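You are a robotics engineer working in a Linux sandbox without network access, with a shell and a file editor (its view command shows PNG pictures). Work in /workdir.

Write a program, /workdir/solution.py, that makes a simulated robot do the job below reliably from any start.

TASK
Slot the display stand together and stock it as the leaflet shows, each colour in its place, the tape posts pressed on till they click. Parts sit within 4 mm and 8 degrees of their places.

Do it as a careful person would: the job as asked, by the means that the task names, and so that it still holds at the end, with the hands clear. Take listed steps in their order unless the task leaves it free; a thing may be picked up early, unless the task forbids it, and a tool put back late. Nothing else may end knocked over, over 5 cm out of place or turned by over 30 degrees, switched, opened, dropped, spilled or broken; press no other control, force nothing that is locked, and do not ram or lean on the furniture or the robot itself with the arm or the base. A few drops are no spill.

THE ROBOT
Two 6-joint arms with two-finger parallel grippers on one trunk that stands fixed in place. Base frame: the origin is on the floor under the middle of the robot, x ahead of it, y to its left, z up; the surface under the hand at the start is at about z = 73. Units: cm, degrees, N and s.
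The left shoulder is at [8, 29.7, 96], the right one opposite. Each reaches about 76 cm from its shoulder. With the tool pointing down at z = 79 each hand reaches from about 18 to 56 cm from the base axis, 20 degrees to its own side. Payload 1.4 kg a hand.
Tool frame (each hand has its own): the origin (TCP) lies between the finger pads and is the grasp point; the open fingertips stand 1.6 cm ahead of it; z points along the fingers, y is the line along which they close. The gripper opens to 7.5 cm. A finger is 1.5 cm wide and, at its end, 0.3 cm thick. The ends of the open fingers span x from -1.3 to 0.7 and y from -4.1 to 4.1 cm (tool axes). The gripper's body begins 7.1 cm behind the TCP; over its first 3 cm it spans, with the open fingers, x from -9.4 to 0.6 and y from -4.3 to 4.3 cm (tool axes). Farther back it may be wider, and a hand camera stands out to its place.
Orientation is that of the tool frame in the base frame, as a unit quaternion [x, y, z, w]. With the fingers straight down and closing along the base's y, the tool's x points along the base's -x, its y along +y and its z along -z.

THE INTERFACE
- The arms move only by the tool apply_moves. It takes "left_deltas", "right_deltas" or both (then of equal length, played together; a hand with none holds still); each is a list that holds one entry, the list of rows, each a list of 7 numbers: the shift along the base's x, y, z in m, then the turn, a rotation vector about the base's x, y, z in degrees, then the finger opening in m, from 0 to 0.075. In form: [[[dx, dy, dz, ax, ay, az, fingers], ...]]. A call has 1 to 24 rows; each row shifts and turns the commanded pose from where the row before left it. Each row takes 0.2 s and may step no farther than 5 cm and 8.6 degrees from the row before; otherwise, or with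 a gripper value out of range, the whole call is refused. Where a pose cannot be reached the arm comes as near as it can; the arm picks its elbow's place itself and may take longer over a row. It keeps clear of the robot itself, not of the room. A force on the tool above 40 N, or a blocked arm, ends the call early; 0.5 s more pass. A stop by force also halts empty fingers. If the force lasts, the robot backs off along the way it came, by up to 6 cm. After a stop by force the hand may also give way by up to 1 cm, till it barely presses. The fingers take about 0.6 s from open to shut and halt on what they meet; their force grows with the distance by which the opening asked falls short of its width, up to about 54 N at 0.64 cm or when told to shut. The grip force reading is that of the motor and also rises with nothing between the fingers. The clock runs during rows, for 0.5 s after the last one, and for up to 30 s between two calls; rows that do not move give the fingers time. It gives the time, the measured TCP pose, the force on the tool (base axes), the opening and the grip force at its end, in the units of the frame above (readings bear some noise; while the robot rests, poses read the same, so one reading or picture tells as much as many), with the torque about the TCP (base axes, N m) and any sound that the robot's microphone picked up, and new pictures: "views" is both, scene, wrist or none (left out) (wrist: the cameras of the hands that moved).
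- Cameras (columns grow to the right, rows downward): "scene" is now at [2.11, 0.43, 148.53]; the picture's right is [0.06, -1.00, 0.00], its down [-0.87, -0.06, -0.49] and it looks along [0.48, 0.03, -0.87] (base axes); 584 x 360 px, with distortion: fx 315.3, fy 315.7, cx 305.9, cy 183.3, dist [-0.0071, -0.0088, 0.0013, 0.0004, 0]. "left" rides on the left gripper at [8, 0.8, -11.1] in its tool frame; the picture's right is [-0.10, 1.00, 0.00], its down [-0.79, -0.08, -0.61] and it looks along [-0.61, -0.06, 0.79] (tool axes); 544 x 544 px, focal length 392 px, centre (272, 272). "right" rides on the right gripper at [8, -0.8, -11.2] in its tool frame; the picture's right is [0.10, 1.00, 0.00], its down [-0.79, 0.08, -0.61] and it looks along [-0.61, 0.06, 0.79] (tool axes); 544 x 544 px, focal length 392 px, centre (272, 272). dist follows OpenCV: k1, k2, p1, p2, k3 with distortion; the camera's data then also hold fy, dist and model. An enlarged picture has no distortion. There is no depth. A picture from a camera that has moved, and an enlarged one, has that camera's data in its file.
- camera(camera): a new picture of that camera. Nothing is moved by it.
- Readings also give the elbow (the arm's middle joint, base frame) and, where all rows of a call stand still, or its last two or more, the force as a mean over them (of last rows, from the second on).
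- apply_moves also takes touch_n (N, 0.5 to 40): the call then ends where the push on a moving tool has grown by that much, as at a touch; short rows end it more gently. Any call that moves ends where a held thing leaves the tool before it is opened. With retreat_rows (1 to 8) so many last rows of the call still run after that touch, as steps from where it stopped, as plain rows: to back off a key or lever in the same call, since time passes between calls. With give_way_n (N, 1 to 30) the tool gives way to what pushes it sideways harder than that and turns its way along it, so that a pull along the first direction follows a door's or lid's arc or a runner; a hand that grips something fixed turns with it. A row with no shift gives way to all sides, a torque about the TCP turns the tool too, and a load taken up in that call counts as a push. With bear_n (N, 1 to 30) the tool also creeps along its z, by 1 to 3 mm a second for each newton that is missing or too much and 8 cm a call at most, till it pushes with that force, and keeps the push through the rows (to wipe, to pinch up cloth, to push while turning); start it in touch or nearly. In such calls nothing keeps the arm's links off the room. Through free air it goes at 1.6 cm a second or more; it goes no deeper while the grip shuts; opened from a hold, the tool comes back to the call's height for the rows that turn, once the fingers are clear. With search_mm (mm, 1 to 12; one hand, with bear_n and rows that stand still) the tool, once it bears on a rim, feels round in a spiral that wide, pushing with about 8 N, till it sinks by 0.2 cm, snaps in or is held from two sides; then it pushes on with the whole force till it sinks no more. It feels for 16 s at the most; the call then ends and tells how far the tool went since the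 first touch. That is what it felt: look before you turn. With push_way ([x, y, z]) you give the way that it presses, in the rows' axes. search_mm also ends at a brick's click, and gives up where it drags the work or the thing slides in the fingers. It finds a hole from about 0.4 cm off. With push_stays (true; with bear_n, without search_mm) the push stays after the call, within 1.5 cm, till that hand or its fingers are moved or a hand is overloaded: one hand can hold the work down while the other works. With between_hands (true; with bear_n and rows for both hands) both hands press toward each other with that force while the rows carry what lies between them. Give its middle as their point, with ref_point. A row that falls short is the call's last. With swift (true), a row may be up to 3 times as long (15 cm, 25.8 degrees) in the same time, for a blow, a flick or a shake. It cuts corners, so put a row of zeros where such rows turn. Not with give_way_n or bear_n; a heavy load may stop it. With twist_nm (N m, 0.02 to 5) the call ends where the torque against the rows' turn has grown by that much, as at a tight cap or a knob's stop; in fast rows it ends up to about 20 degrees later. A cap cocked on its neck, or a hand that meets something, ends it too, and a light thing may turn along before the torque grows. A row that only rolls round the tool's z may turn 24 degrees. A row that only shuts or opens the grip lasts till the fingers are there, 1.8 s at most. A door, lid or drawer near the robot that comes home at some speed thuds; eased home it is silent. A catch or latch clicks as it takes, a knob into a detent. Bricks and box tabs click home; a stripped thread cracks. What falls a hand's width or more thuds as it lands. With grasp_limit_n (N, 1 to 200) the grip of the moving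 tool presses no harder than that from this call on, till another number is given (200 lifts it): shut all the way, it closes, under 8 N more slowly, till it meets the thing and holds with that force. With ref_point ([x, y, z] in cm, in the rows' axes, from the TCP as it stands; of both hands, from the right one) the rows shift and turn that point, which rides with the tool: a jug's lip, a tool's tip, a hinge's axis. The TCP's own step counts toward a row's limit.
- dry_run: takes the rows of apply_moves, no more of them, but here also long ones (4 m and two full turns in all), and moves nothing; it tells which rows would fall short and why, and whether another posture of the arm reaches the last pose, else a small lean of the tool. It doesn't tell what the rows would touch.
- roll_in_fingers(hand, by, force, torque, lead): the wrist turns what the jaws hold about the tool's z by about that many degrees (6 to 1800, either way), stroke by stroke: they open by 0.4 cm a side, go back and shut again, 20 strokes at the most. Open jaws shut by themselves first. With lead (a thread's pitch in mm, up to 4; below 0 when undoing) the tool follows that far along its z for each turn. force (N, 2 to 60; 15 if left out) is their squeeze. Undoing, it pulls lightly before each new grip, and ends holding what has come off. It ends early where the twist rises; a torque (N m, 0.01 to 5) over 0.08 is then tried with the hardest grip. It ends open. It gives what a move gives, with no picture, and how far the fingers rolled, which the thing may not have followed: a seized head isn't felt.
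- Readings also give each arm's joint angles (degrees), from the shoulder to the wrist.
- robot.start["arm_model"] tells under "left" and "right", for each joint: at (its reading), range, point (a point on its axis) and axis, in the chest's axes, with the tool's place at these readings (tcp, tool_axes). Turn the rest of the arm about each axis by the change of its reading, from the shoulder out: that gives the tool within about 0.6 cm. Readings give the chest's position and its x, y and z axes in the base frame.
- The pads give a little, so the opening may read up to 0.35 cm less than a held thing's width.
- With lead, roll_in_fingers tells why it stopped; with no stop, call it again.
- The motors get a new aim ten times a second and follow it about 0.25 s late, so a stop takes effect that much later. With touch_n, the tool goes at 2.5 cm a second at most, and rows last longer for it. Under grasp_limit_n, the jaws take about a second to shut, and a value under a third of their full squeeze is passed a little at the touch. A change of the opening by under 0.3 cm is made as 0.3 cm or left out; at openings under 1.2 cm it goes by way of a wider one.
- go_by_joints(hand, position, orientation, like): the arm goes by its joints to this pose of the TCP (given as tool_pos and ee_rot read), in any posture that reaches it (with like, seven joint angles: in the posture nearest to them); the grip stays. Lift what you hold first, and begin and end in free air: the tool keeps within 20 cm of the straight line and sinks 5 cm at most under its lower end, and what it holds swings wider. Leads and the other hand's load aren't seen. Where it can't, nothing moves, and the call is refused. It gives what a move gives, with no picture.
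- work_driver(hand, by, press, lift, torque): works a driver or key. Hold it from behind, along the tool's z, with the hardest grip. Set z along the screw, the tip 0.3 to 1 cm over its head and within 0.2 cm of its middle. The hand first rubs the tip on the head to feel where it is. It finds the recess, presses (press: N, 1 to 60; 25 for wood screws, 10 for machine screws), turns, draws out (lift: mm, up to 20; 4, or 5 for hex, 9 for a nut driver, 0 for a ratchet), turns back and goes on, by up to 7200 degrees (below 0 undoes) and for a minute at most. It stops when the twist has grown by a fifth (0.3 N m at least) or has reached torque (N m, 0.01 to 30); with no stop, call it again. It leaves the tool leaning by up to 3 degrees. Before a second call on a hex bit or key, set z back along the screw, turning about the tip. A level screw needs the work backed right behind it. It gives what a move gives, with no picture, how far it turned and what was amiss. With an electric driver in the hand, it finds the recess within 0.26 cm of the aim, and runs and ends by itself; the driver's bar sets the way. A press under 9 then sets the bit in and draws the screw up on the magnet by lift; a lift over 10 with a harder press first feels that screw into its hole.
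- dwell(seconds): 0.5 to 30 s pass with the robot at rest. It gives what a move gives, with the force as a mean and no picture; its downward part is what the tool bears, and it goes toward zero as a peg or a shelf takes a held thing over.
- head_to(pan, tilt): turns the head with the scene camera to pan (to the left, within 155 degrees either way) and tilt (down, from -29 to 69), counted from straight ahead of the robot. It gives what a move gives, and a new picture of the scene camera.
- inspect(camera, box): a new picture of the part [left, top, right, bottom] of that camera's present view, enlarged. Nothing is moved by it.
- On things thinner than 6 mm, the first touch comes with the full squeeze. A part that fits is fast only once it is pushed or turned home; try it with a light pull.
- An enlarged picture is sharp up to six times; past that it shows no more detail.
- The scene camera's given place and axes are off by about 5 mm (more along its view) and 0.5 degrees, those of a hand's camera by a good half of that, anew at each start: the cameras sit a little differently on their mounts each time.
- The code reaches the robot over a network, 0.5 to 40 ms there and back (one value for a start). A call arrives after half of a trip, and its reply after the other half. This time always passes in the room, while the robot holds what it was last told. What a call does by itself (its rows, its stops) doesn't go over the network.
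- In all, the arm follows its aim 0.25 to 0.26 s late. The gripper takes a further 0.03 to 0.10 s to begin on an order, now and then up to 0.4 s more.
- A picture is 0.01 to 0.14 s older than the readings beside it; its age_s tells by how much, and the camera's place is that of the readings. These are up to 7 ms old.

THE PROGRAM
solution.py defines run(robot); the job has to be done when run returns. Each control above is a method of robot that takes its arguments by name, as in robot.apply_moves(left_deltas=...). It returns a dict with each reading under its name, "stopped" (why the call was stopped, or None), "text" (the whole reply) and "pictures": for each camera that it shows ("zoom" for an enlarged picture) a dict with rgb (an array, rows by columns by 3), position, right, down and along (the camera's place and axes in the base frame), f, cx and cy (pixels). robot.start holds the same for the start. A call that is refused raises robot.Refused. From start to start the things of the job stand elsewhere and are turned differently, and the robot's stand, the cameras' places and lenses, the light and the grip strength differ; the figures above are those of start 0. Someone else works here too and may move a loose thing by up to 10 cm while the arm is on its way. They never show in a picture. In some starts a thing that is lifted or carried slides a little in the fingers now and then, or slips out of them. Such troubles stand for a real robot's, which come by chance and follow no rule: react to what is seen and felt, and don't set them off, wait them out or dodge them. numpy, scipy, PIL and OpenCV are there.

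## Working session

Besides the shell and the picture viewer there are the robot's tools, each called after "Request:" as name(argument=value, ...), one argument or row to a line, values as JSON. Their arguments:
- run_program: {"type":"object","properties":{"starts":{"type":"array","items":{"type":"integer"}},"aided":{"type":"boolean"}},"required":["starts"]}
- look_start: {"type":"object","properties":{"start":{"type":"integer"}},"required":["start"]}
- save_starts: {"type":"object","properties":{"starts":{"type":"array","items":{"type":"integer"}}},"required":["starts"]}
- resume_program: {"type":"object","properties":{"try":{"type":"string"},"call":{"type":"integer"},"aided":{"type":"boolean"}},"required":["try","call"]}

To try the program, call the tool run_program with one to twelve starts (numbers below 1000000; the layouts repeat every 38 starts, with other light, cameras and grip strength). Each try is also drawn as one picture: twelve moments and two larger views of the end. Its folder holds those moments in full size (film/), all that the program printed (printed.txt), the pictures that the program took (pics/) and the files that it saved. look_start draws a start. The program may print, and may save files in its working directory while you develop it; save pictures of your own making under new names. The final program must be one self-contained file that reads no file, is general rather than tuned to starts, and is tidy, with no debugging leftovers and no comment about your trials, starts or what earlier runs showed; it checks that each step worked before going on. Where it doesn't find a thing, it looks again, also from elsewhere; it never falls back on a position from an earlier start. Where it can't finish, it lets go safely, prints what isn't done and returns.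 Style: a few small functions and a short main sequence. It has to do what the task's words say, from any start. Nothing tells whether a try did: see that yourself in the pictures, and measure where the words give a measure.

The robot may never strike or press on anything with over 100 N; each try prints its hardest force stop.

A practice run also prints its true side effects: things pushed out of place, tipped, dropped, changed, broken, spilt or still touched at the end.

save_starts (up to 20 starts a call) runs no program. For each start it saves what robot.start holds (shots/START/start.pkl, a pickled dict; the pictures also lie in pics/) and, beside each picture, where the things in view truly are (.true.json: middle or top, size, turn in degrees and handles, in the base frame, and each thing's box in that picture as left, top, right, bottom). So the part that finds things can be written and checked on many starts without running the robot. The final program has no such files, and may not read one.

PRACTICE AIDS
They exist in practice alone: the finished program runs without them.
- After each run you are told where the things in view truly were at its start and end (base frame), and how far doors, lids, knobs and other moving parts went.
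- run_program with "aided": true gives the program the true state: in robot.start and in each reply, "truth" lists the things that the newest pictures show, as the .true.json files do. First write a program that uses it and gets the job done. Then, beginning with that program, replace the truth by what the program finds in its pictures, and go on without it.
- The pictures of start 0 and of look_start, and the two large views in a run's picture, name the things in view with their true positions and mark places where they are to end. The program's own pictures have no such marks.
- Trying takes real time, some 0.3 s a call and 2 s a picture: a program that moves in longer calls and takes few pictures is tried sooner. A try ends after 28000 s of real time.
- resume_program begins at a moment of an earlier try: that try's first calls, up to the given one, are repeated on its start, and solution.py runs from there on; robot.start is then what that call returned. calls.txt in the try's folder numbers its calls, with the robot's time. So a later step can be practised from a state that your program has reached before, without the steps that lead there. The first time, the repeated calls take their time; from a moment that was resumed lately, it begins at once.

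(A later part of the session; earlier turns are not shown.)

```bash
cd /workdir; sed -n '/mount blue jar/,/mount orange/p' runs/043_start9/log.txt | grep -E 'gauge|pick|Trouble' | cut -c1-125 | head -30
```

```text
[920 1173s] > pick blue jar
[926 1178s] < pick right worth 1.02 lean 35 width 2.65
[933 1188s]   fit152 gauge 0.7s m=0.88 m0=0.62 n=1117 [-0.24 -0.    0.05  0.19 -0.36  0.24] [0. 0. 0. 0. 0. 0.] [ 0.03 -0.   
[933 1188s] < gauge 2 #152 m0.88 [[-0.29, -0.45, 2.15]] rot [-2.2  0.3 -0.2] slid [-0. -0.  1.] pink shelf[-0.  -0.2  0.5]
[938 1193s]   fit153 gauge 0.6s m=0.86 m0=0.53 n=1053 [-0.19 -0.07  0.09  0.04 -0.54  0.03] [0. 0. 0. 0. 0. 0.] [ 0.01  0.04 
[938 1194s]   fit154 gauge 0.7s m=0.85 m0=0.50 n=1050 [-0.28 -0.14  0.07  0.19 -0.71  0.12] [0. 0. 0. 0. 0. 0.] [ 0.01  0.   
[938 1195s]   fit155 gauge 0.9s m=0.85 m0=0.52 n=1059 [-0.24 -0.12  0.16  0.14 -0.51  0.1 ] [0. 0. 0. 0. 0. 0.] [-0.04  0.02 
[938 1195s]   fit156 gauge 0.8s m=0.85 m0=0.50 n=1048 [-0.3  -0.13  0.09  0.16 -0.71  0.13] [0. 0. 0. 0. 0. 0.] [-0.02 -0.   
[938 1196s]   fit157 gauge 0.7s m=0.81 m0=0.21 n=1039 [-0.24 -0.12  0.15  0.14 -0.51  0.11] [0. 0. 0. 0. 0. 0.] [-0.04  0.03 
[938 1197s]   fit158 gauge 1.1s m=0.83 m0=0.15 n=1014 [-0.27 -0.14  0.06  0.2  -0.66  0.15] [0. 0. 0. 0. 0. 0.] [ 0.01 -0.01 
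[938 1197s] < gauge 2 #158 m0.83 [[0.22, 0.1, 1.04]] rot [-0.4  0.2 -0. ] slid [-0.  -0.   1.1] pink shelf[ 0.  -0.2  0.6]
[943 1204s]   fit159 gauge 0.7s m=0.88 m0=0.45 n=992 [-0.16 -0.17  0.05  0.15 -0.4   0.01] [0. 0. 0. 0. 0. 0.] [ 0.03  0.    
[943 1205s]   fit160 gauge 0.7s m=0.88 m0=0.45 n=1010 [-0.24 -0.17  0.04  0.15 -0.54  0.02] [0. 0. 0. 0. 0. 0.] [ 0.01 -0.   
[943 1206s]   fit161 gauge 0.7s m=0.87 m0=0.34 n=1010 [-0.24 -0.17  0.04  0.15 -0.52  0.03] [0. 0. 0. 0. 0. 0.] [ 0.    0.   
[943 1207s]   fit162 gauge 0.7s m=0.89 m0=0.47 n=997 [-0.18 -0.18  0.07  0.16 -0.38  0.03] [0. 0. 0. 0. 0. 0.] [ 0.    0.    
[943 1207s]   fit163 gauge 0.7s m=0.87 m0=0.30 n=1005 [-0.24 -0.17  0.04  0.16 -0.54  0.03] [0. 0. 0. 0. 0. 0.] [ 0.01  0.   
[943 1208s]   fit164 gauge 0.7s m=0.87 m0=0.34 n=1016 [-0.23 -0.17  0.04  0.14 -0.51  0.03] [0. 0. 0. 0. 0. 0.] [ 0.    0.   
[943 1208s] < gauge 2 #164 m0.87 [[-0.08, -0.08, 0.1]] rot [-0.7  0.8  0.1] slid [-0.  -0.   0.9] pink shelf[ 0.  -0.1  0.6]
[946 1214s]   fit165 gauge 0.9s m=0.87 m0=0.37 n=1020 [-0.2  -0.2   0.1   0.17 -0.32 -0.05] [0. 0. 0. 0. 0. 0.] [-0.03  0.02 
[946 1214s]   fit166 gauge 0.7s m=0.87 m0=0.37 n=997 [-0.17 -0.19  0.13  0.09 -0.17 -0.01] [0. 0. 0. 0. 0. 0.] [-0.05  0.    
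[946 1215s]   fit167 gauge 0.8s m=0.88 m0=0.39 n=993 [-0.2  -0.19  0.09  0.1  -0.3  -0.03] [0. 0. 0. 0. 0. 0.] [-0.04  0.    
[946 1216s]   fit168 gauge 0.7s m=0.87 m0=0.38 n=995 [-0.2  -0.19  0.09  0.1  -0.29 -0.02] [0. 0. 0. 0. 0. 0.] [-0.04  0.    
[946 1217s]   fit169 gauge 0.6s m=0.86 m0=0.25 n=1015 [-0.19 -0.19  0.14  0.11 -0.2  -0.  ] [0. 0. 0. 0. 0. 0.] [-0.05  0.01 
[946 1217s]   fit170 gauge 0.6s m=0.85 m0=0.25 n=1033 [-0.15 -0.19  0.16  0.09 -0.09 -0.  ] [0. 0. 0. 0. 0. 0.] [-0.05  0.01 
[946 1217s] ! fit_in Trouble can't see the blue jar over the stand
[946 1217s] ! mount Trouble can't see the blue jar over the stand
[961 1243s]   fit172 gauge 0.7s m=0.85 m0=0.56 n=1162 [-0.17 -0.18  0.08  0.15 -0.38  0.11] [0. 0. 0. 0. 0. 0.] [ 0.03 -0.2  
[961 1244s]   fit173 gauge 0.8s m=0.88 m0=0.55 n=1137 [-0.16 -0.03  0.12  0.3  -0.26  0.26] [0. 0. 0. 0. 0. 0.] [ 0.02 -0.   
[961 1245s]   fit174 gauge 0.9s m=0.87 m0=0.54 n=1151 [-0.17 -0.03  0.15  0.31 -0.24  0.28] [0. 0. 0. 0. 0. 0.] [ 0.01  0.01 
[961 1246s]   fit175 gauge 0.7s m=0.87 m0=0.54 n=1141 [-0.23 -0.03  0.1   0.3  -0.41  0.25] [0. 0. 0. 0. 0. 0.] [ 0.01  0.01 
```

```bash
cd /workdir; ls; wc -l src/*.py
```

```text
__pycache__
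bak
build.py
dev.py
ed.py
fake.py
hooks.py
kin.py
kin0.py
lg.sh
mont.py
o1.txt
o2.txt
old_arm_test.py
pics
plot.py
pr.py
runs
shots
sol_chain.py
sol_fit1.py
solution.py
src
st.py
start0
summ.py
t1.py
t10.py
t11.py
t12.py
t13.py
t14.py
t15.py
t16.py
t17.py
t18.py
t19.py
t2.py
t20.py
t21.py
t22.py
t23.py
t24.py
t25.py
t26.py
t27.py
t28.py
t29.py
t3.py
t30.py
t4.py
t5.py
t6.py
t7.py
t8.py
t9.py
util.py
   65 src/a_geom.py
  287 src/c_fit.py
   55 src/d_kin.py
  105 src/d_parts.py
   82 src/e_survey.py
  266 src/f_arm.py
  103 src/g_room.py
  146 src/h_bench.py
  138 src/i_plan.py
  109 src/j_pick.py
  189 src/k_fit_in.py
   48 src/l_check.py
   93 src/m_main.py
 1686 total
```

```bash
cd /workdir; cat src/a_geom.py src/c_fit.py
```

```text
import contextlib
import itertools

import cv2
import numpy as np
from scipy.spatial.transform import Rotation

cv2.setNumThreads(1)
X, Y, Z = np.eye(3)
RNG = np.random.default_rng(0)


# ---------------------------------------------------------------- poses

def rot(axis, degrees):
    return Rotation.from_rotvec(np.asarray(axis, float) * degrees, degrees=True).as_matrix()


def pose(p=(0, 0, 0), R=np.eye(3)):
    T = np.eye(4)
    T[:3, :3], T[:3, 3] = R, p
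    return T


def inv(T):
    return pose(-T[:3, :3].T @ T[:3, 3], T[:3, :3].T)


def apply(T, points):
    return np.asarray(points, float) @ T[:3, :3].T + T[:3, 3]


def unit(v):
    return v / np.maximum(np.linalg.norm(v, axis=-1, keepdims=True), 1e-9)


def shifted(T, shift):
    return pose(T[:3, 3] + shift, T[:3, :3])


def twist(step, pivot):
    """The motion that shifts pivot by step[:3] (cm) and turns about it by step[3:] (degrees)."""
    R = rot(step[3:], 1)
    return pose(pivot + step[:3] - R @ pivot, R)


def gap(A, B):
    """Shift and turn, in base axes, that lead from pose A to pose B."""
    return np.r_[B[:3, 3] - A[:3, 3], Rotation.from_matrix(B[:3, :3] @ A[:3, :3].T).as_rotvec(degrees=True)]


def yaw_of(T):
    return np.degrees(np.arctan2(T[1, 0], T[0, 0]))


def level_pose(T, z):
    return pose([*T[:2, 3], z], rot(Z, yaw_of(T)))


def tilt_of(T):
    return np.degrees(np.arccos(np.clip(T[2, 2], -1, 1)))


def wrap(angle, period=360):
    return (angle + period / 2) % period - period / 2
# ---------------------------------------------------------------- shapes and their edges

class Shape:
    """Points along a part's edges, with the two faces that meet there, and the solids that fill it."""

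    def __init__(self, colour, spacing):
        self.tint, self.colour, self.spacing = colour, unit(np.array(colour, float)), spacing
        self.rows, self.boxes, self.rounds = np.zeros((0, 4, 3)), [], []

    def edge(self, a, b, face1, face2):
        length = np.linalg.norm(b - a)
        count = max(1, round(length / self.spacing * (1.5 if length < 4 else 1)))
        for share in (np.arange(count) + 0.5) / count:
            self.rows = np.r_[self.rows, [[a + share * (b - a), unit(b - a), face1, face2]]]

    def rim(self, corners, face, hole=False):
        """The border of a flat face, or of a hole in it; the corners run anticlockwise about face."""
        corners = np.array(corners, float)
        for a, b in zip(corners, np.roll(corners, -1, 0)):
            self.edge(a, b, face, unit(np.cross(b - a, face)) * (-1 if hole else 1))

    def plate(self, corners, across):
        """A flat outline, anticlockwise about across, drawn out by that vector."""
        corners, face = np.array(corners, float), unit(across)
        self.rim(corners + across, face)
        self.rim(corners[::-1], -face)
        for a, b, c in zip(np.roll(corners, 1, 0), corners, np.roll(corners, -1, 0)):
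            if np.cross(b - a, c - b) @ face > 0.7 * np.linalg.norm(b - a) * np.linalg.norm(c - b):
                self.edge(b, b + across, unit(np.cross(b - a, face)), unit(np.cross(c - b, face)))

    def block(self, half_x, half_y, low, high):
        self.plate(square(0, 0, half_x, half_y, low), Z * (high - low))
        self.boxes.append([(-half_x, -half_y, low), (half_x, half_y, high)])

    def lathe(self, x, profile):
        """A turned form round an upright axis; the profile's (radius, z) run with the solid on their left."""
        profile = np.array(profile, float)
        faces = unit(np.diff(profile, axis=0)[:, ::-1] * [1, -1])
        for (radius, z), face1, face2 in zip(profile[1:], faces, faces[1:]):
            for angle in np.linspace(0, 360, max(12, round(11 * radius / self.spacing)), endpoint=False):
                plane = np.array([rot(Z, angle) @ X, Z])
                row = [x * X + (radius, z) @ plane, np.cross(Z, plane[0]), face1 @ plane, face2 @ plane]
                self.rows = np.r_[self.rows, [row]]
        self.rounds += [(x, 0, a[0], a[1], b[1]) for a, b in zip(profile, profile[1:]) if a[0] == b[0] and a[1] < b[1]]

    def seen_from(self, eye):
        """Edge points turned to the eye: place, direction, the way into the part, and whether both sides show it."""
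        point, along, face1, face2 = self.rows.transpose(1, 0, 2)
        ray = unit(eye - point)
        shows1, shows2 = (face1 * ray).sum(1), (face2 * ray).sum(1)
        rows = np.c_[point, along, np.where((shows1 > shows2)[:, None], -face2, -face1),
                     np.minimum(shows1, shows2) > 0, face1 + face2][np.maximum(shows1, shows2) > 0.06]
        for x, y, radius, low, high in self.rounds:
            to = eye[:2] - [x, y]
            spread = np.degrees(np.arccos(min(1, radius / np.linalg.norm(to))))
            for out in (rot(Z, s * spread) @ unit(np.r_[to, 0]) for s in (-1, 1)):
                for z in np.linspace(low + 0.15, high - 0.15, round(2 * (high - low) / self.spacing) + 1):
                    rows = np.r_[rows, [np.r_[[x, y, z] + radius * out, Z, -out, 0, out]]]
        return rows

    def hides(self, eye, points):
        ray, hidden = points - eye, np.zeros(len(points), bool)
        ray = np.where(abs(ray) < 1e-9, 1e-9, ray)
        for low, high in self.boxes:
            a, b = (low - eye) / ray, (high - eye) / ray
            hidden |= np.minimum(a, b).max(1).clip(0) < np.maximum(a, b).min(1).clip(max=1)
        for x, y, radius, low, high in self.rounds:
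            off, flat = eye[:2] - [x, y], (ray[:, :2] ** 2).sum(1)
            mid = -(ray[:, :2] @ off) / flat
            half = np.sqrt(np.maximum(mid ** 2 - (off @ off - radius ** 2) / flat, 0))
            a, b = (low - eye[2]) / ray[:, 2], (high - eye[2]) / ray[:, 2]
            hidden |= np.maximum(mid - half, np.minimum(a, b)).clip(0) < np.minimum(mid + half, np.maximum(a, b)).clip(max=1)
        return hidden


def square(x, y, half_x, half_y, z):
    return [(x - half_x, y - half_y, z), (x + half_x, y - half_y, z), (x + half_x, y + half_y, z), (x - half_x, y + half_y, z)]


DECK = Shape((40, 40, 40), 1)  # the robot's own deck, which hides the table's front from a hand camera above it
DECK.boxes = [[(-20, -44, 0), (17, 44, 85.7)]]


# ---------------------------------------------------------------- pictures and fitting

class View:
    """A picture with its camera: T holds the camera's right, down and along axes and its place."""

    def __init__(self, picture, gain=1.0):
        self.f, self.centre = picture["f"], np.array([picture["cx"], picture["cy"]]) - 0.5
        self.rgb = (picture["rgb"] * gain).astype(np.float32)
        if "dist" in picture:
            lens = np.array([[self.f, 0, self.centre[0]], [0, picture["fy"], self.centre[1]], [0, 0, 1]])
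            plain = np.array([[self.f, 0, self.centre[0]], [0, self.f, self.centre[1]], [0, 0, 1]])
            self.rgb = cv2.undistort(self.rgb, lens, picture["dist"], None, plain)
        axes = np.array([picture[k] for k in ("right", "down", "along")]).T
        self.T = pose(picture["position"], Rotation.from_matrix(axes).as_matrix())
        self.smooth = cv2.GaussianBlur(self.rgb, (0, 0), 0.8)
        self.free = np.zeros(self.rgb.shape[:2], np.uint8)
        self.free[3:-3, 3:-3] = 1

    def pixels(self, points):
        local = apply(inv(self.T), points)
        return self.centre + self.f * local[..., :2] / np.maximum(local[..., 2:], 0.5)

    def on_level(self, pixel, z):
        """The point at height z that shows at this pixel."""
        ray = self.T[:3, :3] @ np.r_[(np.asarray(pixel) - self.centre) / self.f, 1]
        return self.T[:3, 3] + ray * (z - self.T[2, 3]) / ray[2]

    def sample(self, image, pixels):
        pixels = pixels.astype(np.float32)
        return cv2.remap(image, pixels[..., 0], pixels[..., 1], cv2.INTER_LINEAR)

    def cover(self, points, margin):
        """Leave out the part of the picture that a convex solid with these corners hides."""
        hull = cv2.convexHull(self.pixels(points).clip(-4000, 4000).astype(np.int32))
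        cv2.fillConvexPoly(self.free, hull, 0)
        cv2.polylines(self.free, [hull], True, 0, 2 * margin)


def visible_edges(view, bodies, others):
    """The bodies' edge points that should show in the view, in base axes, with their colours and bodies' numbers."""
    eye, found = view.T[:3, 3], []
    for number, (shape, T) in enumerate(bodies):
        rows = shape.seen_from(apply(inv(T), eye))
        R = T[:3, :3].T
        found.append(np.c_[apply(T, rows[:, :3]), rows[:, 3:6] @ R, rows[:, 6:9] @ R, rows[:, 9],
                           rows[:, 10:] @ R, np.tile([*shape.colour, number], (len(rows), 1))])
    rows = np.concatenate(found)
    rows = rows[apply(inv(view.T), rows[:, :3])[:, 2] > 3]
    if len(rows):
        rows = rows[view.sample(view.free, view.pixels(rows[None, :, :3]))[0] > 0]
    for shape, T in list(bodies) + list(others) + [(DECK, np.eye(4))]:
        rows = rows[~shape.hides(apply(inv(T), eye), apply(inv(T), rows[:, :3] + 0.06 * rows[:, 10:13]))]
    return rows


def edge_normals(view, rows):
    """Each edge point's pixel, the ways along and across the edge, and the pixels across for a cm along each axis."""
    point = rows[:, :3]
    at = view.pixels(point)
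    along = unit(view.pixels(point + 0.01 * rows[:, 3:6]) - at)
    across = along[:, ::-1] * [1, -1]
    across *= np.where(((view.pixels(point + 0.01 * rows[:, 6:9]) - at) * across).sum(1) < 0, -1, 1)[:, None]
    push = np.stack([((view.pixels(point + 0.01 * axis) - at) * across).sum(1) * 100 for axis in (X, Y, Z)], 1)
    return at, along, across, push


def edge_search(view, rows, reach):
    """Looks across each expected edge. Gives, for each pixel of the way, the worth and the offset of an edge there."""
    at, along, across, _ = edge_normals(view, rows)
    steps = np.arange(-reach - 3, reach + 4)
    line = at[:, None] + steps[:, None] * across[:, None]
    left, mid, right = (view.sample(view.smooth, line + s * along[:, None]) for s in (-1.5, 0, 1.5))
    colour = (left + mid + right) / 3
    change = np.linalg.norm(colour[:, 2:] - colour[:, :-2], axis=2)
    before, peak, after = change[:, 1:-3], change[:, 2:-2], change[:, 3:-1]
    askew = np.linalg.norm(left - right, axis=2)[:, 3:-3] / 1.5
    contrast = peak / (np.linalg.norm(colour[:, 3:-3], axis=2) + 40)
    worth = ((peak > before) & (peak >= after)) * contrast ** 2 / (contrast ** 2 + 0.05 ** 2)
    worth *= np.exp(-(askew / (0.55 * peak + 1e-6)) ** 2) * (peak > 4)
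    alike = np.exp(-(1 - (unit(colour) * rows[:, None, 13:16]).sum(2)) / 0.018)
    worth *= 0.2 + 0.8 * alike[:, 6:] * np.where(rows[:, 9:10] > 0, np.sqrt(alike[:, :-6]), 1)
    worth *= view.sample(view.free, line[:, 3:-3])
    offset = steps[3:-3] + 0.5 * (before - after) / np.minimum(before - 2 * peak + after, -1e-6)
    return worth.astype(np.float32), np.where(worth > 0, offset, 0).astype(np.float32)


def settle(slope, worth, offset, guesses, widths, start):
    """Draws each guess to the edges near it, with a narrowing window. Gives guesses, scores and information."""
    reach, index = worth.shape[1] // 2, np.arange(len(slope))
    share = min(1, 12 * max(slope.shape[1], 5) / len(slope))
    for width in widths:
        kernel = np.exp(-0.5 * (np.arange(-int(3 * width), int(3 * width) + 1) / width) ** 2)[None].astype(np.float32)
        mass, moment = (cv2.filter2D(a, -1, kernel, borderType=cv2.BORDER_CONSTANT) for a in (worth, worth * offset))
        for _ in range(3):
            column = np.rint(guesses @ slope.T + reach).astype(int).clip(0, 2 * reach)
            near = mass[index, column].clip(0)
            weight = near / (near + 0.3) * share / (0.4 * width) ** 2
            facts = (weight[:, None] * slope.T) @ slope + np.eye(slope.shape[1])
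            pull = (weight * moment[index, column] / (near + 1e-6)) @ slope - start
            guesses = np.linalg.solve(facts, pull[..., None])[..., 0]
    return guesses, near.clip(max=1).sum(1) * share - 0.35 * ((guesses + start) ** 2).sum(1), facts


def best_guess(slope, worth, offset, start):
    """Tries many poses within the doubt and keeps the one that meets the most edges."""
    reach = worth.shape[1] // 2
    width = max(2.0, reach / 12)
    spread = cv2.GaussianBlur(worth, (6 * int(width) + 1, 1), width).clip(max=0.4 / width)
    guesses = RNG.normal(size=(2500, slope.shape[1])) * RNG.uniform(0.3, 1.4, (2500, 1)) - start
    some = RNG.permutation(len(slope))[:300]
    column = np.rint(guesses @ slope[some].T + reach).astype(int).clip(0, 2 * reach)
    guesses = np.r_[guesses[np.argsort(-spread[some, column].sum(1))[:50]], [0 * start]]
    guesses, scores, _ = settle(slope, worth, offset, guesses, np.geomspace(1.3 * width, 1.3, 4), start)
    return guesses[scores.argmax()]


class Play:
    """A way in which things may lie otherwise than thought: doubt holds a twist about pivot for each sigma."""

    def __init__(self, pivot, doubt, motion=np.eye(4)):
        self.pivot, self.doubt, self.spread = pivot, doubt, doubt @ doubt.T
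        self.state = np.linalg.lstsq(doubt, gap(pose(pivot), motion @ pose(pivot)), rcond=None)[0]

    def motion(self):
        return twist(self.doubt @ self.state, self.pivot)

    def slope(self, points, push):
        return np.c_[push, np.radians(np.cross(points - self.pivot, push))] @ self.doubt


def moved(T, plays):
    for play in plays:
        T = play.motion() @ T
    return T


class Fit:
    """Sets the plays so that the bodies, as (shape, pose, plays), lie on the views, as (view, pose, plays)."""

    def __init__(self, views, bodies, plays, others=()):
        self.views, self.bodies, self.plays, self.others = views, bodies, plays, others
        self.hits, self.owners = np.zeros(0, bool), np.zeros(0, int)
        for first in (True, False):
            for play in plays:
                self.search(play, first)
        for reach, widths in ((10, (2.0, 1.2)), (6, (1.0,)), (6, (1.0,))):
            self.refine(reach, widths)

    def expected(self):
        """For each view, the edges that should show in it, and the pixels by which each play moves them."""
        bodies = [(shape, moved(T, plays)) for shape, T, plays in self.bodies]
        for view, T, camera in self.views:
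            view.T = moved(T, camera)
            rows = visible_edges(view, bodies, self.others)
            if len(rows) > 3:
                push, owner = edge_normals(view, rows)[3], rows[:, -1].astype(int)
                signs = [np.array([(play in plays) - (play in camera) for _, _, plays in self.bodies]) for play in self.plays]
                yield view, rows, [play.slope(rows[:, :3], push) * sign[owner, None] for play, sign in zip(self.plays, signs)]

    def search(self, play, first):
        """Searches one play widely; the first time by those edges only that the later plays move less."""
        number, seen = self.plays.index(play), []
        for view, rows, slopes in self.expected():
            sizes = [np.linalg.norm(slope, axis=1) for slope in slopes[number:None if first else number + 1]]
            use = sizes[0] > 0.8 * np.max(sizes, 0)
            if use.any():
                seen.append((view, rows[use], slopes[number][use]))
        if sum(len(rows) for _, rows, _ in seen) >= 12:
            slope = np.concatenate([slope for _, _, slope in seen])
            reach = int(np.clip(np.percentile(np.linalg.norm(slope, axis=1), 85) * (3 if first else 1.5), 10, 110))
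            worth, offset = map(np.concatenate, zip(*(edge_search(view, rows, reach) for view, rows, _ in seen)))
            play.state = play.state + best_guess(slope, worth, offset, play.state)

    def refine(self, reach, widths):
        found = [(np.hstack(slopes), *edge_search(view, rows, reach), rows[:, -1],
                  view.f / np.linalg.norm(rows[:, :3] - view.T[:3, 3], axis=1)) for view, rows, slopes in self.expected()]
        if found:
            slope, worth, offset, self.owners, scale = map(np.concatenate, zip(*found))
            state = np.concatenate([play.state for play in self.plays])
            step, _, facts = settle(slope, worth, offset, 0 * state[None], widths, state)
            near = abs(offset - (slope @ step[0])[:, None]) < (0.06 * scale).clip(1.3)[:, None]
            self.hits = (worth * near).max(1) > 0.25
            ends, spread = np.cumsum([len(play.state) for play in self.plays]), np.linalg.inv(facts[0])
            for play, end in zip(self.plays, ends):
                own = slice(end - len(play.state), end)
                play.state, play.spread = play.state + step[0, own], play.doubt @ spread[own, own] @ play.doubt.T

    def match(self, *numbers):
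        """The share of the expected edges that were found, of these bodies or of all."""
        hits = self.hits[np.isin(self.owners, numbers)] if numbers else self.hits
        return hits.sum() / max(len(hits), 20)


def locate(views, bodies, pivot, doubt, others=()):
    """Lays bodies that move as one on the views. Gives their play and how well they match."""
    play = Play(pivot, doubt)
    fit = Fit([(view, view.T, []) for view in views], [(shape, T, [play]) for shape, T in bodies], [play], others)
    return play, fit.match()


def doubt(shift, turn):
    """Independent doubts about a pose: cm along and degrees about the base axes."""
    sigma = np.r_[np.ones(3) * shift, np.ones(3) * turn]
    return np.diag(sigma)[:, sigma > 0]
```

```bash
cd /workdir; cat src/d_kin.py src/d_parts.py src/e_survey.py
```

```text
# ---------------------------------------------------------------- the arm's kinematics

LOWEST = np.array([-146, -86, 4, -86.5, 4, -116.5])
HIGHEST = np.array([171, 116, 156, 86.5, 176, 116.5])
STIFFNESS = np.array([80, 80, 80, 10, 10, 10.0])  # N m per radian
WRIST_TO_TCP = np.array([4.4, 0, 16.63])


def turn(index, degrees):
    """The rotation about base axis number index."""
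    c, s, R = np.cos(np.radians(degrees)), np.sin(np.radians(degrees)), np.eye(3)
    a, b = (index + 1) % 3, (index + 2) % 3
    R[a, a], R[a, b], R[b, a], R[b, b] = c, -s, s, c
    return R


def chain(side, q):
    """Tool pose, and a point on and the axis of each joint. side is 1 for the left arm, -1 for the right."""
    p, R, points, axes = np.array([6, 30.0 * side, 96]), np.eye(3), [], []
    links = ((2, 0, 0), (0, 0, 26.4), (-6, 0, 24.5), (0, 0, 7.4), (0, 0, 0), (0, 0, 0))
    for angle, index, sign, link in zip(q, (2, 1, 1, 1, 0, 1), (-side, 1, 1, 1, -side, 1), links):
        points.append(p)
        axes.append(sign * R[:, index])
        R = R @ turn(index, sign * angle)
        p = p + R @ link
    R = R @ turn(0, 90 * side)
    return pose(p + R @ WRIST_TO_TCP, R), np.array(points), np.array(axes)


def jacobian(side, q):
    """Shift (cm) and turn (degrees) of the tool for a degree of each joint."""
    T, points, axes = chain(side, q)
    return np.c_[np.radians(np.cross(axes, T[:3, 3] - points)), axes].T


def joints_for(side, T):
    """Joint angles for a tool pose, and the degrees to spare to the nearest limit (below 0: out of reach)."""
    wrist = apply(T, -WRIST_TO_TCP) - [6, 30 * side, 96]
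    yaw = np.degrees(np.arctan2(wrist[1], wrist[0]))
    M = turn(2, -yaw) @ T[:3, :3] @ turn(0, -90 * side)
    pitch = np.arctan2(-side * M[0, 1], -side * M[2, 1]) % (2 * np.pi)
    out, up = np.hypot(*wrist[:2]) - 2 - 7.4 * np.sin(pitch), wrist[2] - 7.4 * np.cos(pitch)
    upper, fore = 26.4, np.hypot(6, 24.5)
    stretch = (out ** 2 + up ** 2 - upper ** 2 - fore ** 2) / (2 * upper * fore)
    bend = np.arccos(np.clip(stretch, -1, 1))
    shoulder = np.arctan2(out, up) - np.arctan2(fore * np.sin(bend), upper + fore * np.cos(bend))
    elbow = bend + np.arctan2(6, 24.5)
    q = np.r_[-side * yaw, np.degrees([shoulder, elbow, pitch - shoulder - elbow, np.arccos(np.clip(M[1, 1], -1, 1)),
                                       np.arctan2(-side * M[1, 0], side * M[1, 2])])]
    return q, min((q - LOWEST).min(), (HIGHEST - q).min(), np.degrees(bend) - 22 - 100 * max(0, stretch - 1))


def pointing(azimuth, lean):
    """Fingers down, then leant outward by lean toward azimuth; they close along a level line."""
    return turn(2, azimuth) @ turn(1, -lean) @ np.diag([-1.0, 1, -1])
# ---------------------------------------------------------------- the kit (cm; each part's origin is the middle of its underside)

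TABLE = 73.0
MAT = np.array([90, 120, 95.0])  # all colours are given for a light in which the table's mat shows like this
WOOD = (188, 152, 92)
TABS, STEPS = (-5.97, -0.67, 4.63), (3.91, 7.41, 10.91)


def base_shape():
    shape = Shape(WOOD, 0.7)
    shape.block(10, 12, 0, 1.8)
    for y in (-9.5, 9.5):
        shape.rim(square(0, y, 7.04, 0.34, 1.8), Z, hole=True)
    return shape


def side_shape():
    shape = Shape(WOOD, 0.6)
    outline = [(-8.5, 1.26), (-6.95, 1.26), (-6.95, 0.15), (-6.8, 0), (6.8, 0), (6.95, 0.15), (6.95, 1.26), (9.62, 1.26),
               (9.62, 19.9), (8.84, 19.9), (8.84, 17.9), (8.16, 17.9), (8.16, 19.9), (7.37, 19.9), (7.37, STEPS[2])]
    shape.boxes = [[(-6.95, -0.3, 0), (6.95, 0.3, 1.3)], [(7.37, -0.3, 1.3), (9.62, 0.3, 19.9)]]
    for x, z, front, below in zip(TABS[::-1], STEPS[::-1], (2.05, -3.25, -8.5), STEPS[1::-1] + (None,)):
        outline += [(x + 1, z), (x + 1, z + 0.85), (x + 0.85, z + 1), (x - 0.85, z + 1), (x - 1, z + 0.85), (x - 1, z),
                    (front, z)] + [(front, below)] * bool(below)
        shape.boxes += [[(front, -0.3, 1.3), (7.37, 0.3, z)], [(x - 0.9, -0.3, z), (x + 0.9, 0.3, z + 1)]]
    shape.plate([(x, 0.3, z) for x, z in outline], -0.6 * Y)
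    return shape


def header_shape(colour):
    shape = Shape(colour, 0.6)
    half = [(9.15, 0), (9.15, 1.8), (9.85, 1.8), (9.85, 0), (11.5, 0), (11.5, 4.8), (11.27, 5.37), (10.7, 5.6)]
    shape.plate([(x, 0.3, z) for x, z in half + [(-x, z) for x, z in half[::-1]]], -0.6 * Y)
    shape.boxes = [[(-11.5, -0.3, 1.8), (11.5, 0.3, 5.6)], [(-9.15, -0.3, 0), (9.15, 0.3, 1.8)],
                   [(9.85, -0.3, 0), (11.5, 0.3, 1.8)], [(-11.5, -0.3, 0), (-9.85, 0.3, 1.8)]]
    return shape


def shelf_shape(colour, squares=(), pockets=(), pegs=()):
    shape = Shape(colour, 0.5)
    shape.block(11.5, 2.5, 0, 1)
    for x in (-9.5, 9.5):
        shape.rim(square(x, 0, 0.34, 1.05, 1), Z, hole=True)
    for x in squares:
        shape.rim(square(x, 0, 1.56, 1.56, 1), Z, hole=True)
    for x in pockets:
        shape.lathe(x, [(2, 1), (1.46, 1), (1.46, 0.4)])
    for x in pegs:
        shape.lathe(x, [(0, 1), (0.3, 1), (0.3, 1.93), (0, 1.93)])
    return shape


def round_shape(colour, *profiles):
    shape = Shape(colour, 0.35)
    for profile in profiles:
        shape.lathe(0, profile)
    return shape


def block_shape(colour, half_x, half_y, low, high):
    shape = Shape(colour, 0.35 if half_x < 2 else 1.0)
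    shape.block(half_x, half_y, low, high)
    return shape


POST = [[(0, 0), (1.38, 0), (1.38, 2.6), (1.18, 2.8), (0, 2.8)]]
ROLL = [[(1.55, 0), (2.1, 0), (2.1, 1.5), (1.55, 1.5), (1.55, 0)]]
JAR = [[(0, 0.03), (1.385, 0.03), (1.385, 2.8)], [(0, 2.8), (1.36, 2.8), (1.36, 3.73), (0, 3.73)]]


class Part:
    """A piece of the kit: T is where it is, seat where it belongs on the base, period the turn that leaves it alike."""

    def __init__(self, name, shape, period, seat=(0, 0, 0), seat_yaw=0):
        self.name, self.kind, self.shape, self.period = name, name.split()[-1], shape, period
        self.seat, self.T, self.seated, self.cleared, self.tries = pose(seat, rot(Z, seat_yaw)), None, False, False, 0
        self.weight = {"side": 0.9, "shelf": 0.6, "header": 0.45}.get(self.kind, 0.1)
        self.low, self.high = shape.rows[:, 0].min(0), shape.rows[:, 0].max(0)
        self.width = 2.16 if name == "base" else 2 * self.high[1]  # between the fingers; the base is taken beside a slot

    def body(self):
        return self.shape, self.T

    def middle(self):
        return apply(self.T, (self.low + self.high) / 2)


def make_kit():
    """The parts in the order of the leaflet's steps."""
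    thirds, quarters = (5.6, 0, -5.6), (6.6, 2.2, -2.2, -6.6)
    kit = [Part("base", base_shape(), 180)]
    kit += [Part(name + " side", side_shape(), 360, (0, y, 0.54)) for name, y in (("right", -9.5), ("left", 9.5))]
    kit += [Part("white shelf", shelf_shape((218, 226, 198), squares=thirds), 180, (TABS[0], 0, 4.45), 90),
            Part("pink shelf", shelf_shape((212, 131, 144), pockets=quarters), 180, (TABS[1], 0, 7.95), 90),
            Part("yellow shelf", shelf_shape((212, 187, 48), pegs=thirds), 180, (TABS[2], 0, 11.45), 90)]
    for name, y in zip(("left", "middle", "right"), thirds):
        kit.append(Part(name + " post", round_shape(WOOD, *POST), 0, (TABS[2], y, 12.45)))
    for (name, colour), y in zip({"teal": (58, 143, 126), "pink": (200, 128, 138), "purple": (108, 78, 140)}.items(), thirds):
        kit.append(Part(name + " roll", round_shape(colour, *ROLL), 0, (TABS[2], y, 12.45)))
    for (name, colour), y in zip({"red": (194, 72, 60), "gold": (208, 181, 74), "green": (82, 153, 78),
                                  "blue": (62, 108, 165)}.items(), quarters):
        kit.append(Part(name + " jar", round_shape(colour, *JAR), 0, (TABS[1], y, 8.35)))
    for (name, colour), y in zip({"orange": (195, 125, 42), "black": (44, 48, 43), "teal": (52, 138, 120)}.items(), thirds):
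        kit.append(Part(name + " stamp", block_shape(colour, 1.46, 1.46, 0.38, 2.33), 90, (TABS[0], y, 4.85)))
    return kit + [Part("header", header_shape((108, 70, 138)), 360, (8.5, 0, 16.64), -90)]
# ---------------------------------------------------------------- finding things on the table

CELL = 0.25
GRID = np.stack(np.meshgrid(np.arange(12, 90, CELL), np.arange(-64, 54, CELL), indexing="ij"), -1)


def likeness(rgb, colour, light=0.5):
    off = np.log(rgb.clip(0) + 12) - np.log(np.array(colour) + 12.0)
    mean = off.mean(-1, keepdims=True)
    return np.exp(-((off - mean) ** 2).sum(-1) / 0.04 - (mean[..., 0] / light) ** 2)


def from_above(views, z):
    """The views laid out on the level z as a map over GRID; black where nothing shows."""
    points = np.dstack([GRID, np.full(GRID.shape[:2], z)])
    total, weight = 0, 1e-6
    for view in views:
        pixels = view.pixels(points)
        shows = view.sample(view.free, pixels)[..., None].astype(np.float32)
        total, weight = total + shows * view.sample(view.smooth, pixels), weight + shows
    return total / weight


def mat_gain(rgb):
    """What brings a picture that shows the mat to the usual light."""
    red, green, blue = rgb.reshape(-1, 3).T + 1.0
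    mat = (green > 1.06 * red) & (green > 1.04 * blue) & (green < 1.7 * red) & (green > 35)
    return MAT / np.median(rgb.reshape(-1, 3)[mat], 0) if mat.mean() > 0.01 else np.ones(3)


def footprint(part, yaw, margin):
    reach = int((np.hypot(*part.high[:2]) + 1.5) / CELL)
    offsets = np.stack(np.meshgrid(*[np.arange(-reach, reach + 1) * CELL] * 2, indexing="ij"), -1) @ rot(Z, yaw)[:2, :2]
    if part.period == 0:
        radius = np.linalg.norm(offsets, axis=2)
        return ((radius < part.high[0] + margin) & (radius >= (part.kind == "roll") * (1.6 - margin))).astype(np.float32)
    return (abs(offsets) < part.high[:2] + margin).all(2).astype(np.float32)


def likely_poses(views, part, level, allowed, count):
    """Places where a patch of the part's colour and size stands out."""
    alike = likeness(from_above(views, level + part.high[2] * (1 if part.kind != "header" else 0.8)), part.shape.tint)
    yaws = {0: [0], 90: [0, 22, 45, 67]}.get(part.period, np.arange(-40, 41, 4))
    scores = []
    for yaw in yaws:
        inside = footprint(part, yaw, 0)
        around = footprint(part, yaw, 1.4) - footprint(part, yaw, 0.5)
        scores.append(cv2.filter2D(alike.astype(np.float32), -1, inside / inside.sum() - 0.8 * around / around.sum()))
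    best, found = np.max(scores, 0) * allowed, []
    while len(found) < count and best.max() > 0.06:
        cell = np.unravel_index(best.argmax(), best.shape)
        found.append((best[cell], pose(np.r_[GRID[cell], level], rot(Z, yaws[np.argmax([s[cell] for s in scores])]))))
        best[np.linalg.norm(GRID - GRID[cell], axis=2) < 2.5] = 0
    return found


def resting_doubt(part, shift, turn):
    return doubt([shift, shift, 0], [0, 0, turn if part.period else 0])


def find(views, part, others, mat):
    """The part's pose on the mat or in the rack, or None."""
    level, free, results = TABLE + 0.6 * (part.kind == "header"), mat.astype(float), []
    for other in others:
        local = apply(inv(other.T), np.dstack([GRID, np.full(GRID.shape[:2], other.T[2, 3])]))
        free[(abs(local[..., :2]) < other.high[:2] + 0.3).all(2)] = 0
    for score, T in likely_poses(views, part, level, free, 4):
        for turned in (T @ pose(R=rot(Z, yaw)) for yaw in ((0, 15, 30, 45, 60, 75) if part.period == 90 else (0,))):
            if not results or score > 0.4 * results[0][0]:
                play, match = locate(views, [(part.shape, turned)], T[:3, 3],
                                     resting_doubt(part, 0.5, 6 if part.period == 90 else 2), [other.body() for other in others])
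                results.append((score, match, play.motion() @ turned))
    score, match, T = max(results, key=lambda r: r[0] + 1.5 * r[1], default=(0, 0, None))
    return T if match > 0.5 else None


def bare_mat(views):
    """Maps over GRID of where the bare mat shows, and of the whole mat."""
    bare = (likeness(from_above(views, TABLE), MAT, light=1.2) > 0.5).astype(np.uint8)
    labels, sizes = cv2.connectedComponentsWithStats(cv2.morphologyEx(bare, cv2.MORPH_OPEN, np.ones((5, 5))))[1:3]
    cells = np.argwhere(np.isin(labels, 1 + np.nonzero(sizes[1:, -1] > 40 / CELL ** 2)[0]))
    return bare, cv2.fillConvexPoly(0 * bare, cv2.convexHull(cells[:, ::-1].astype(np.int32)), 1)
```

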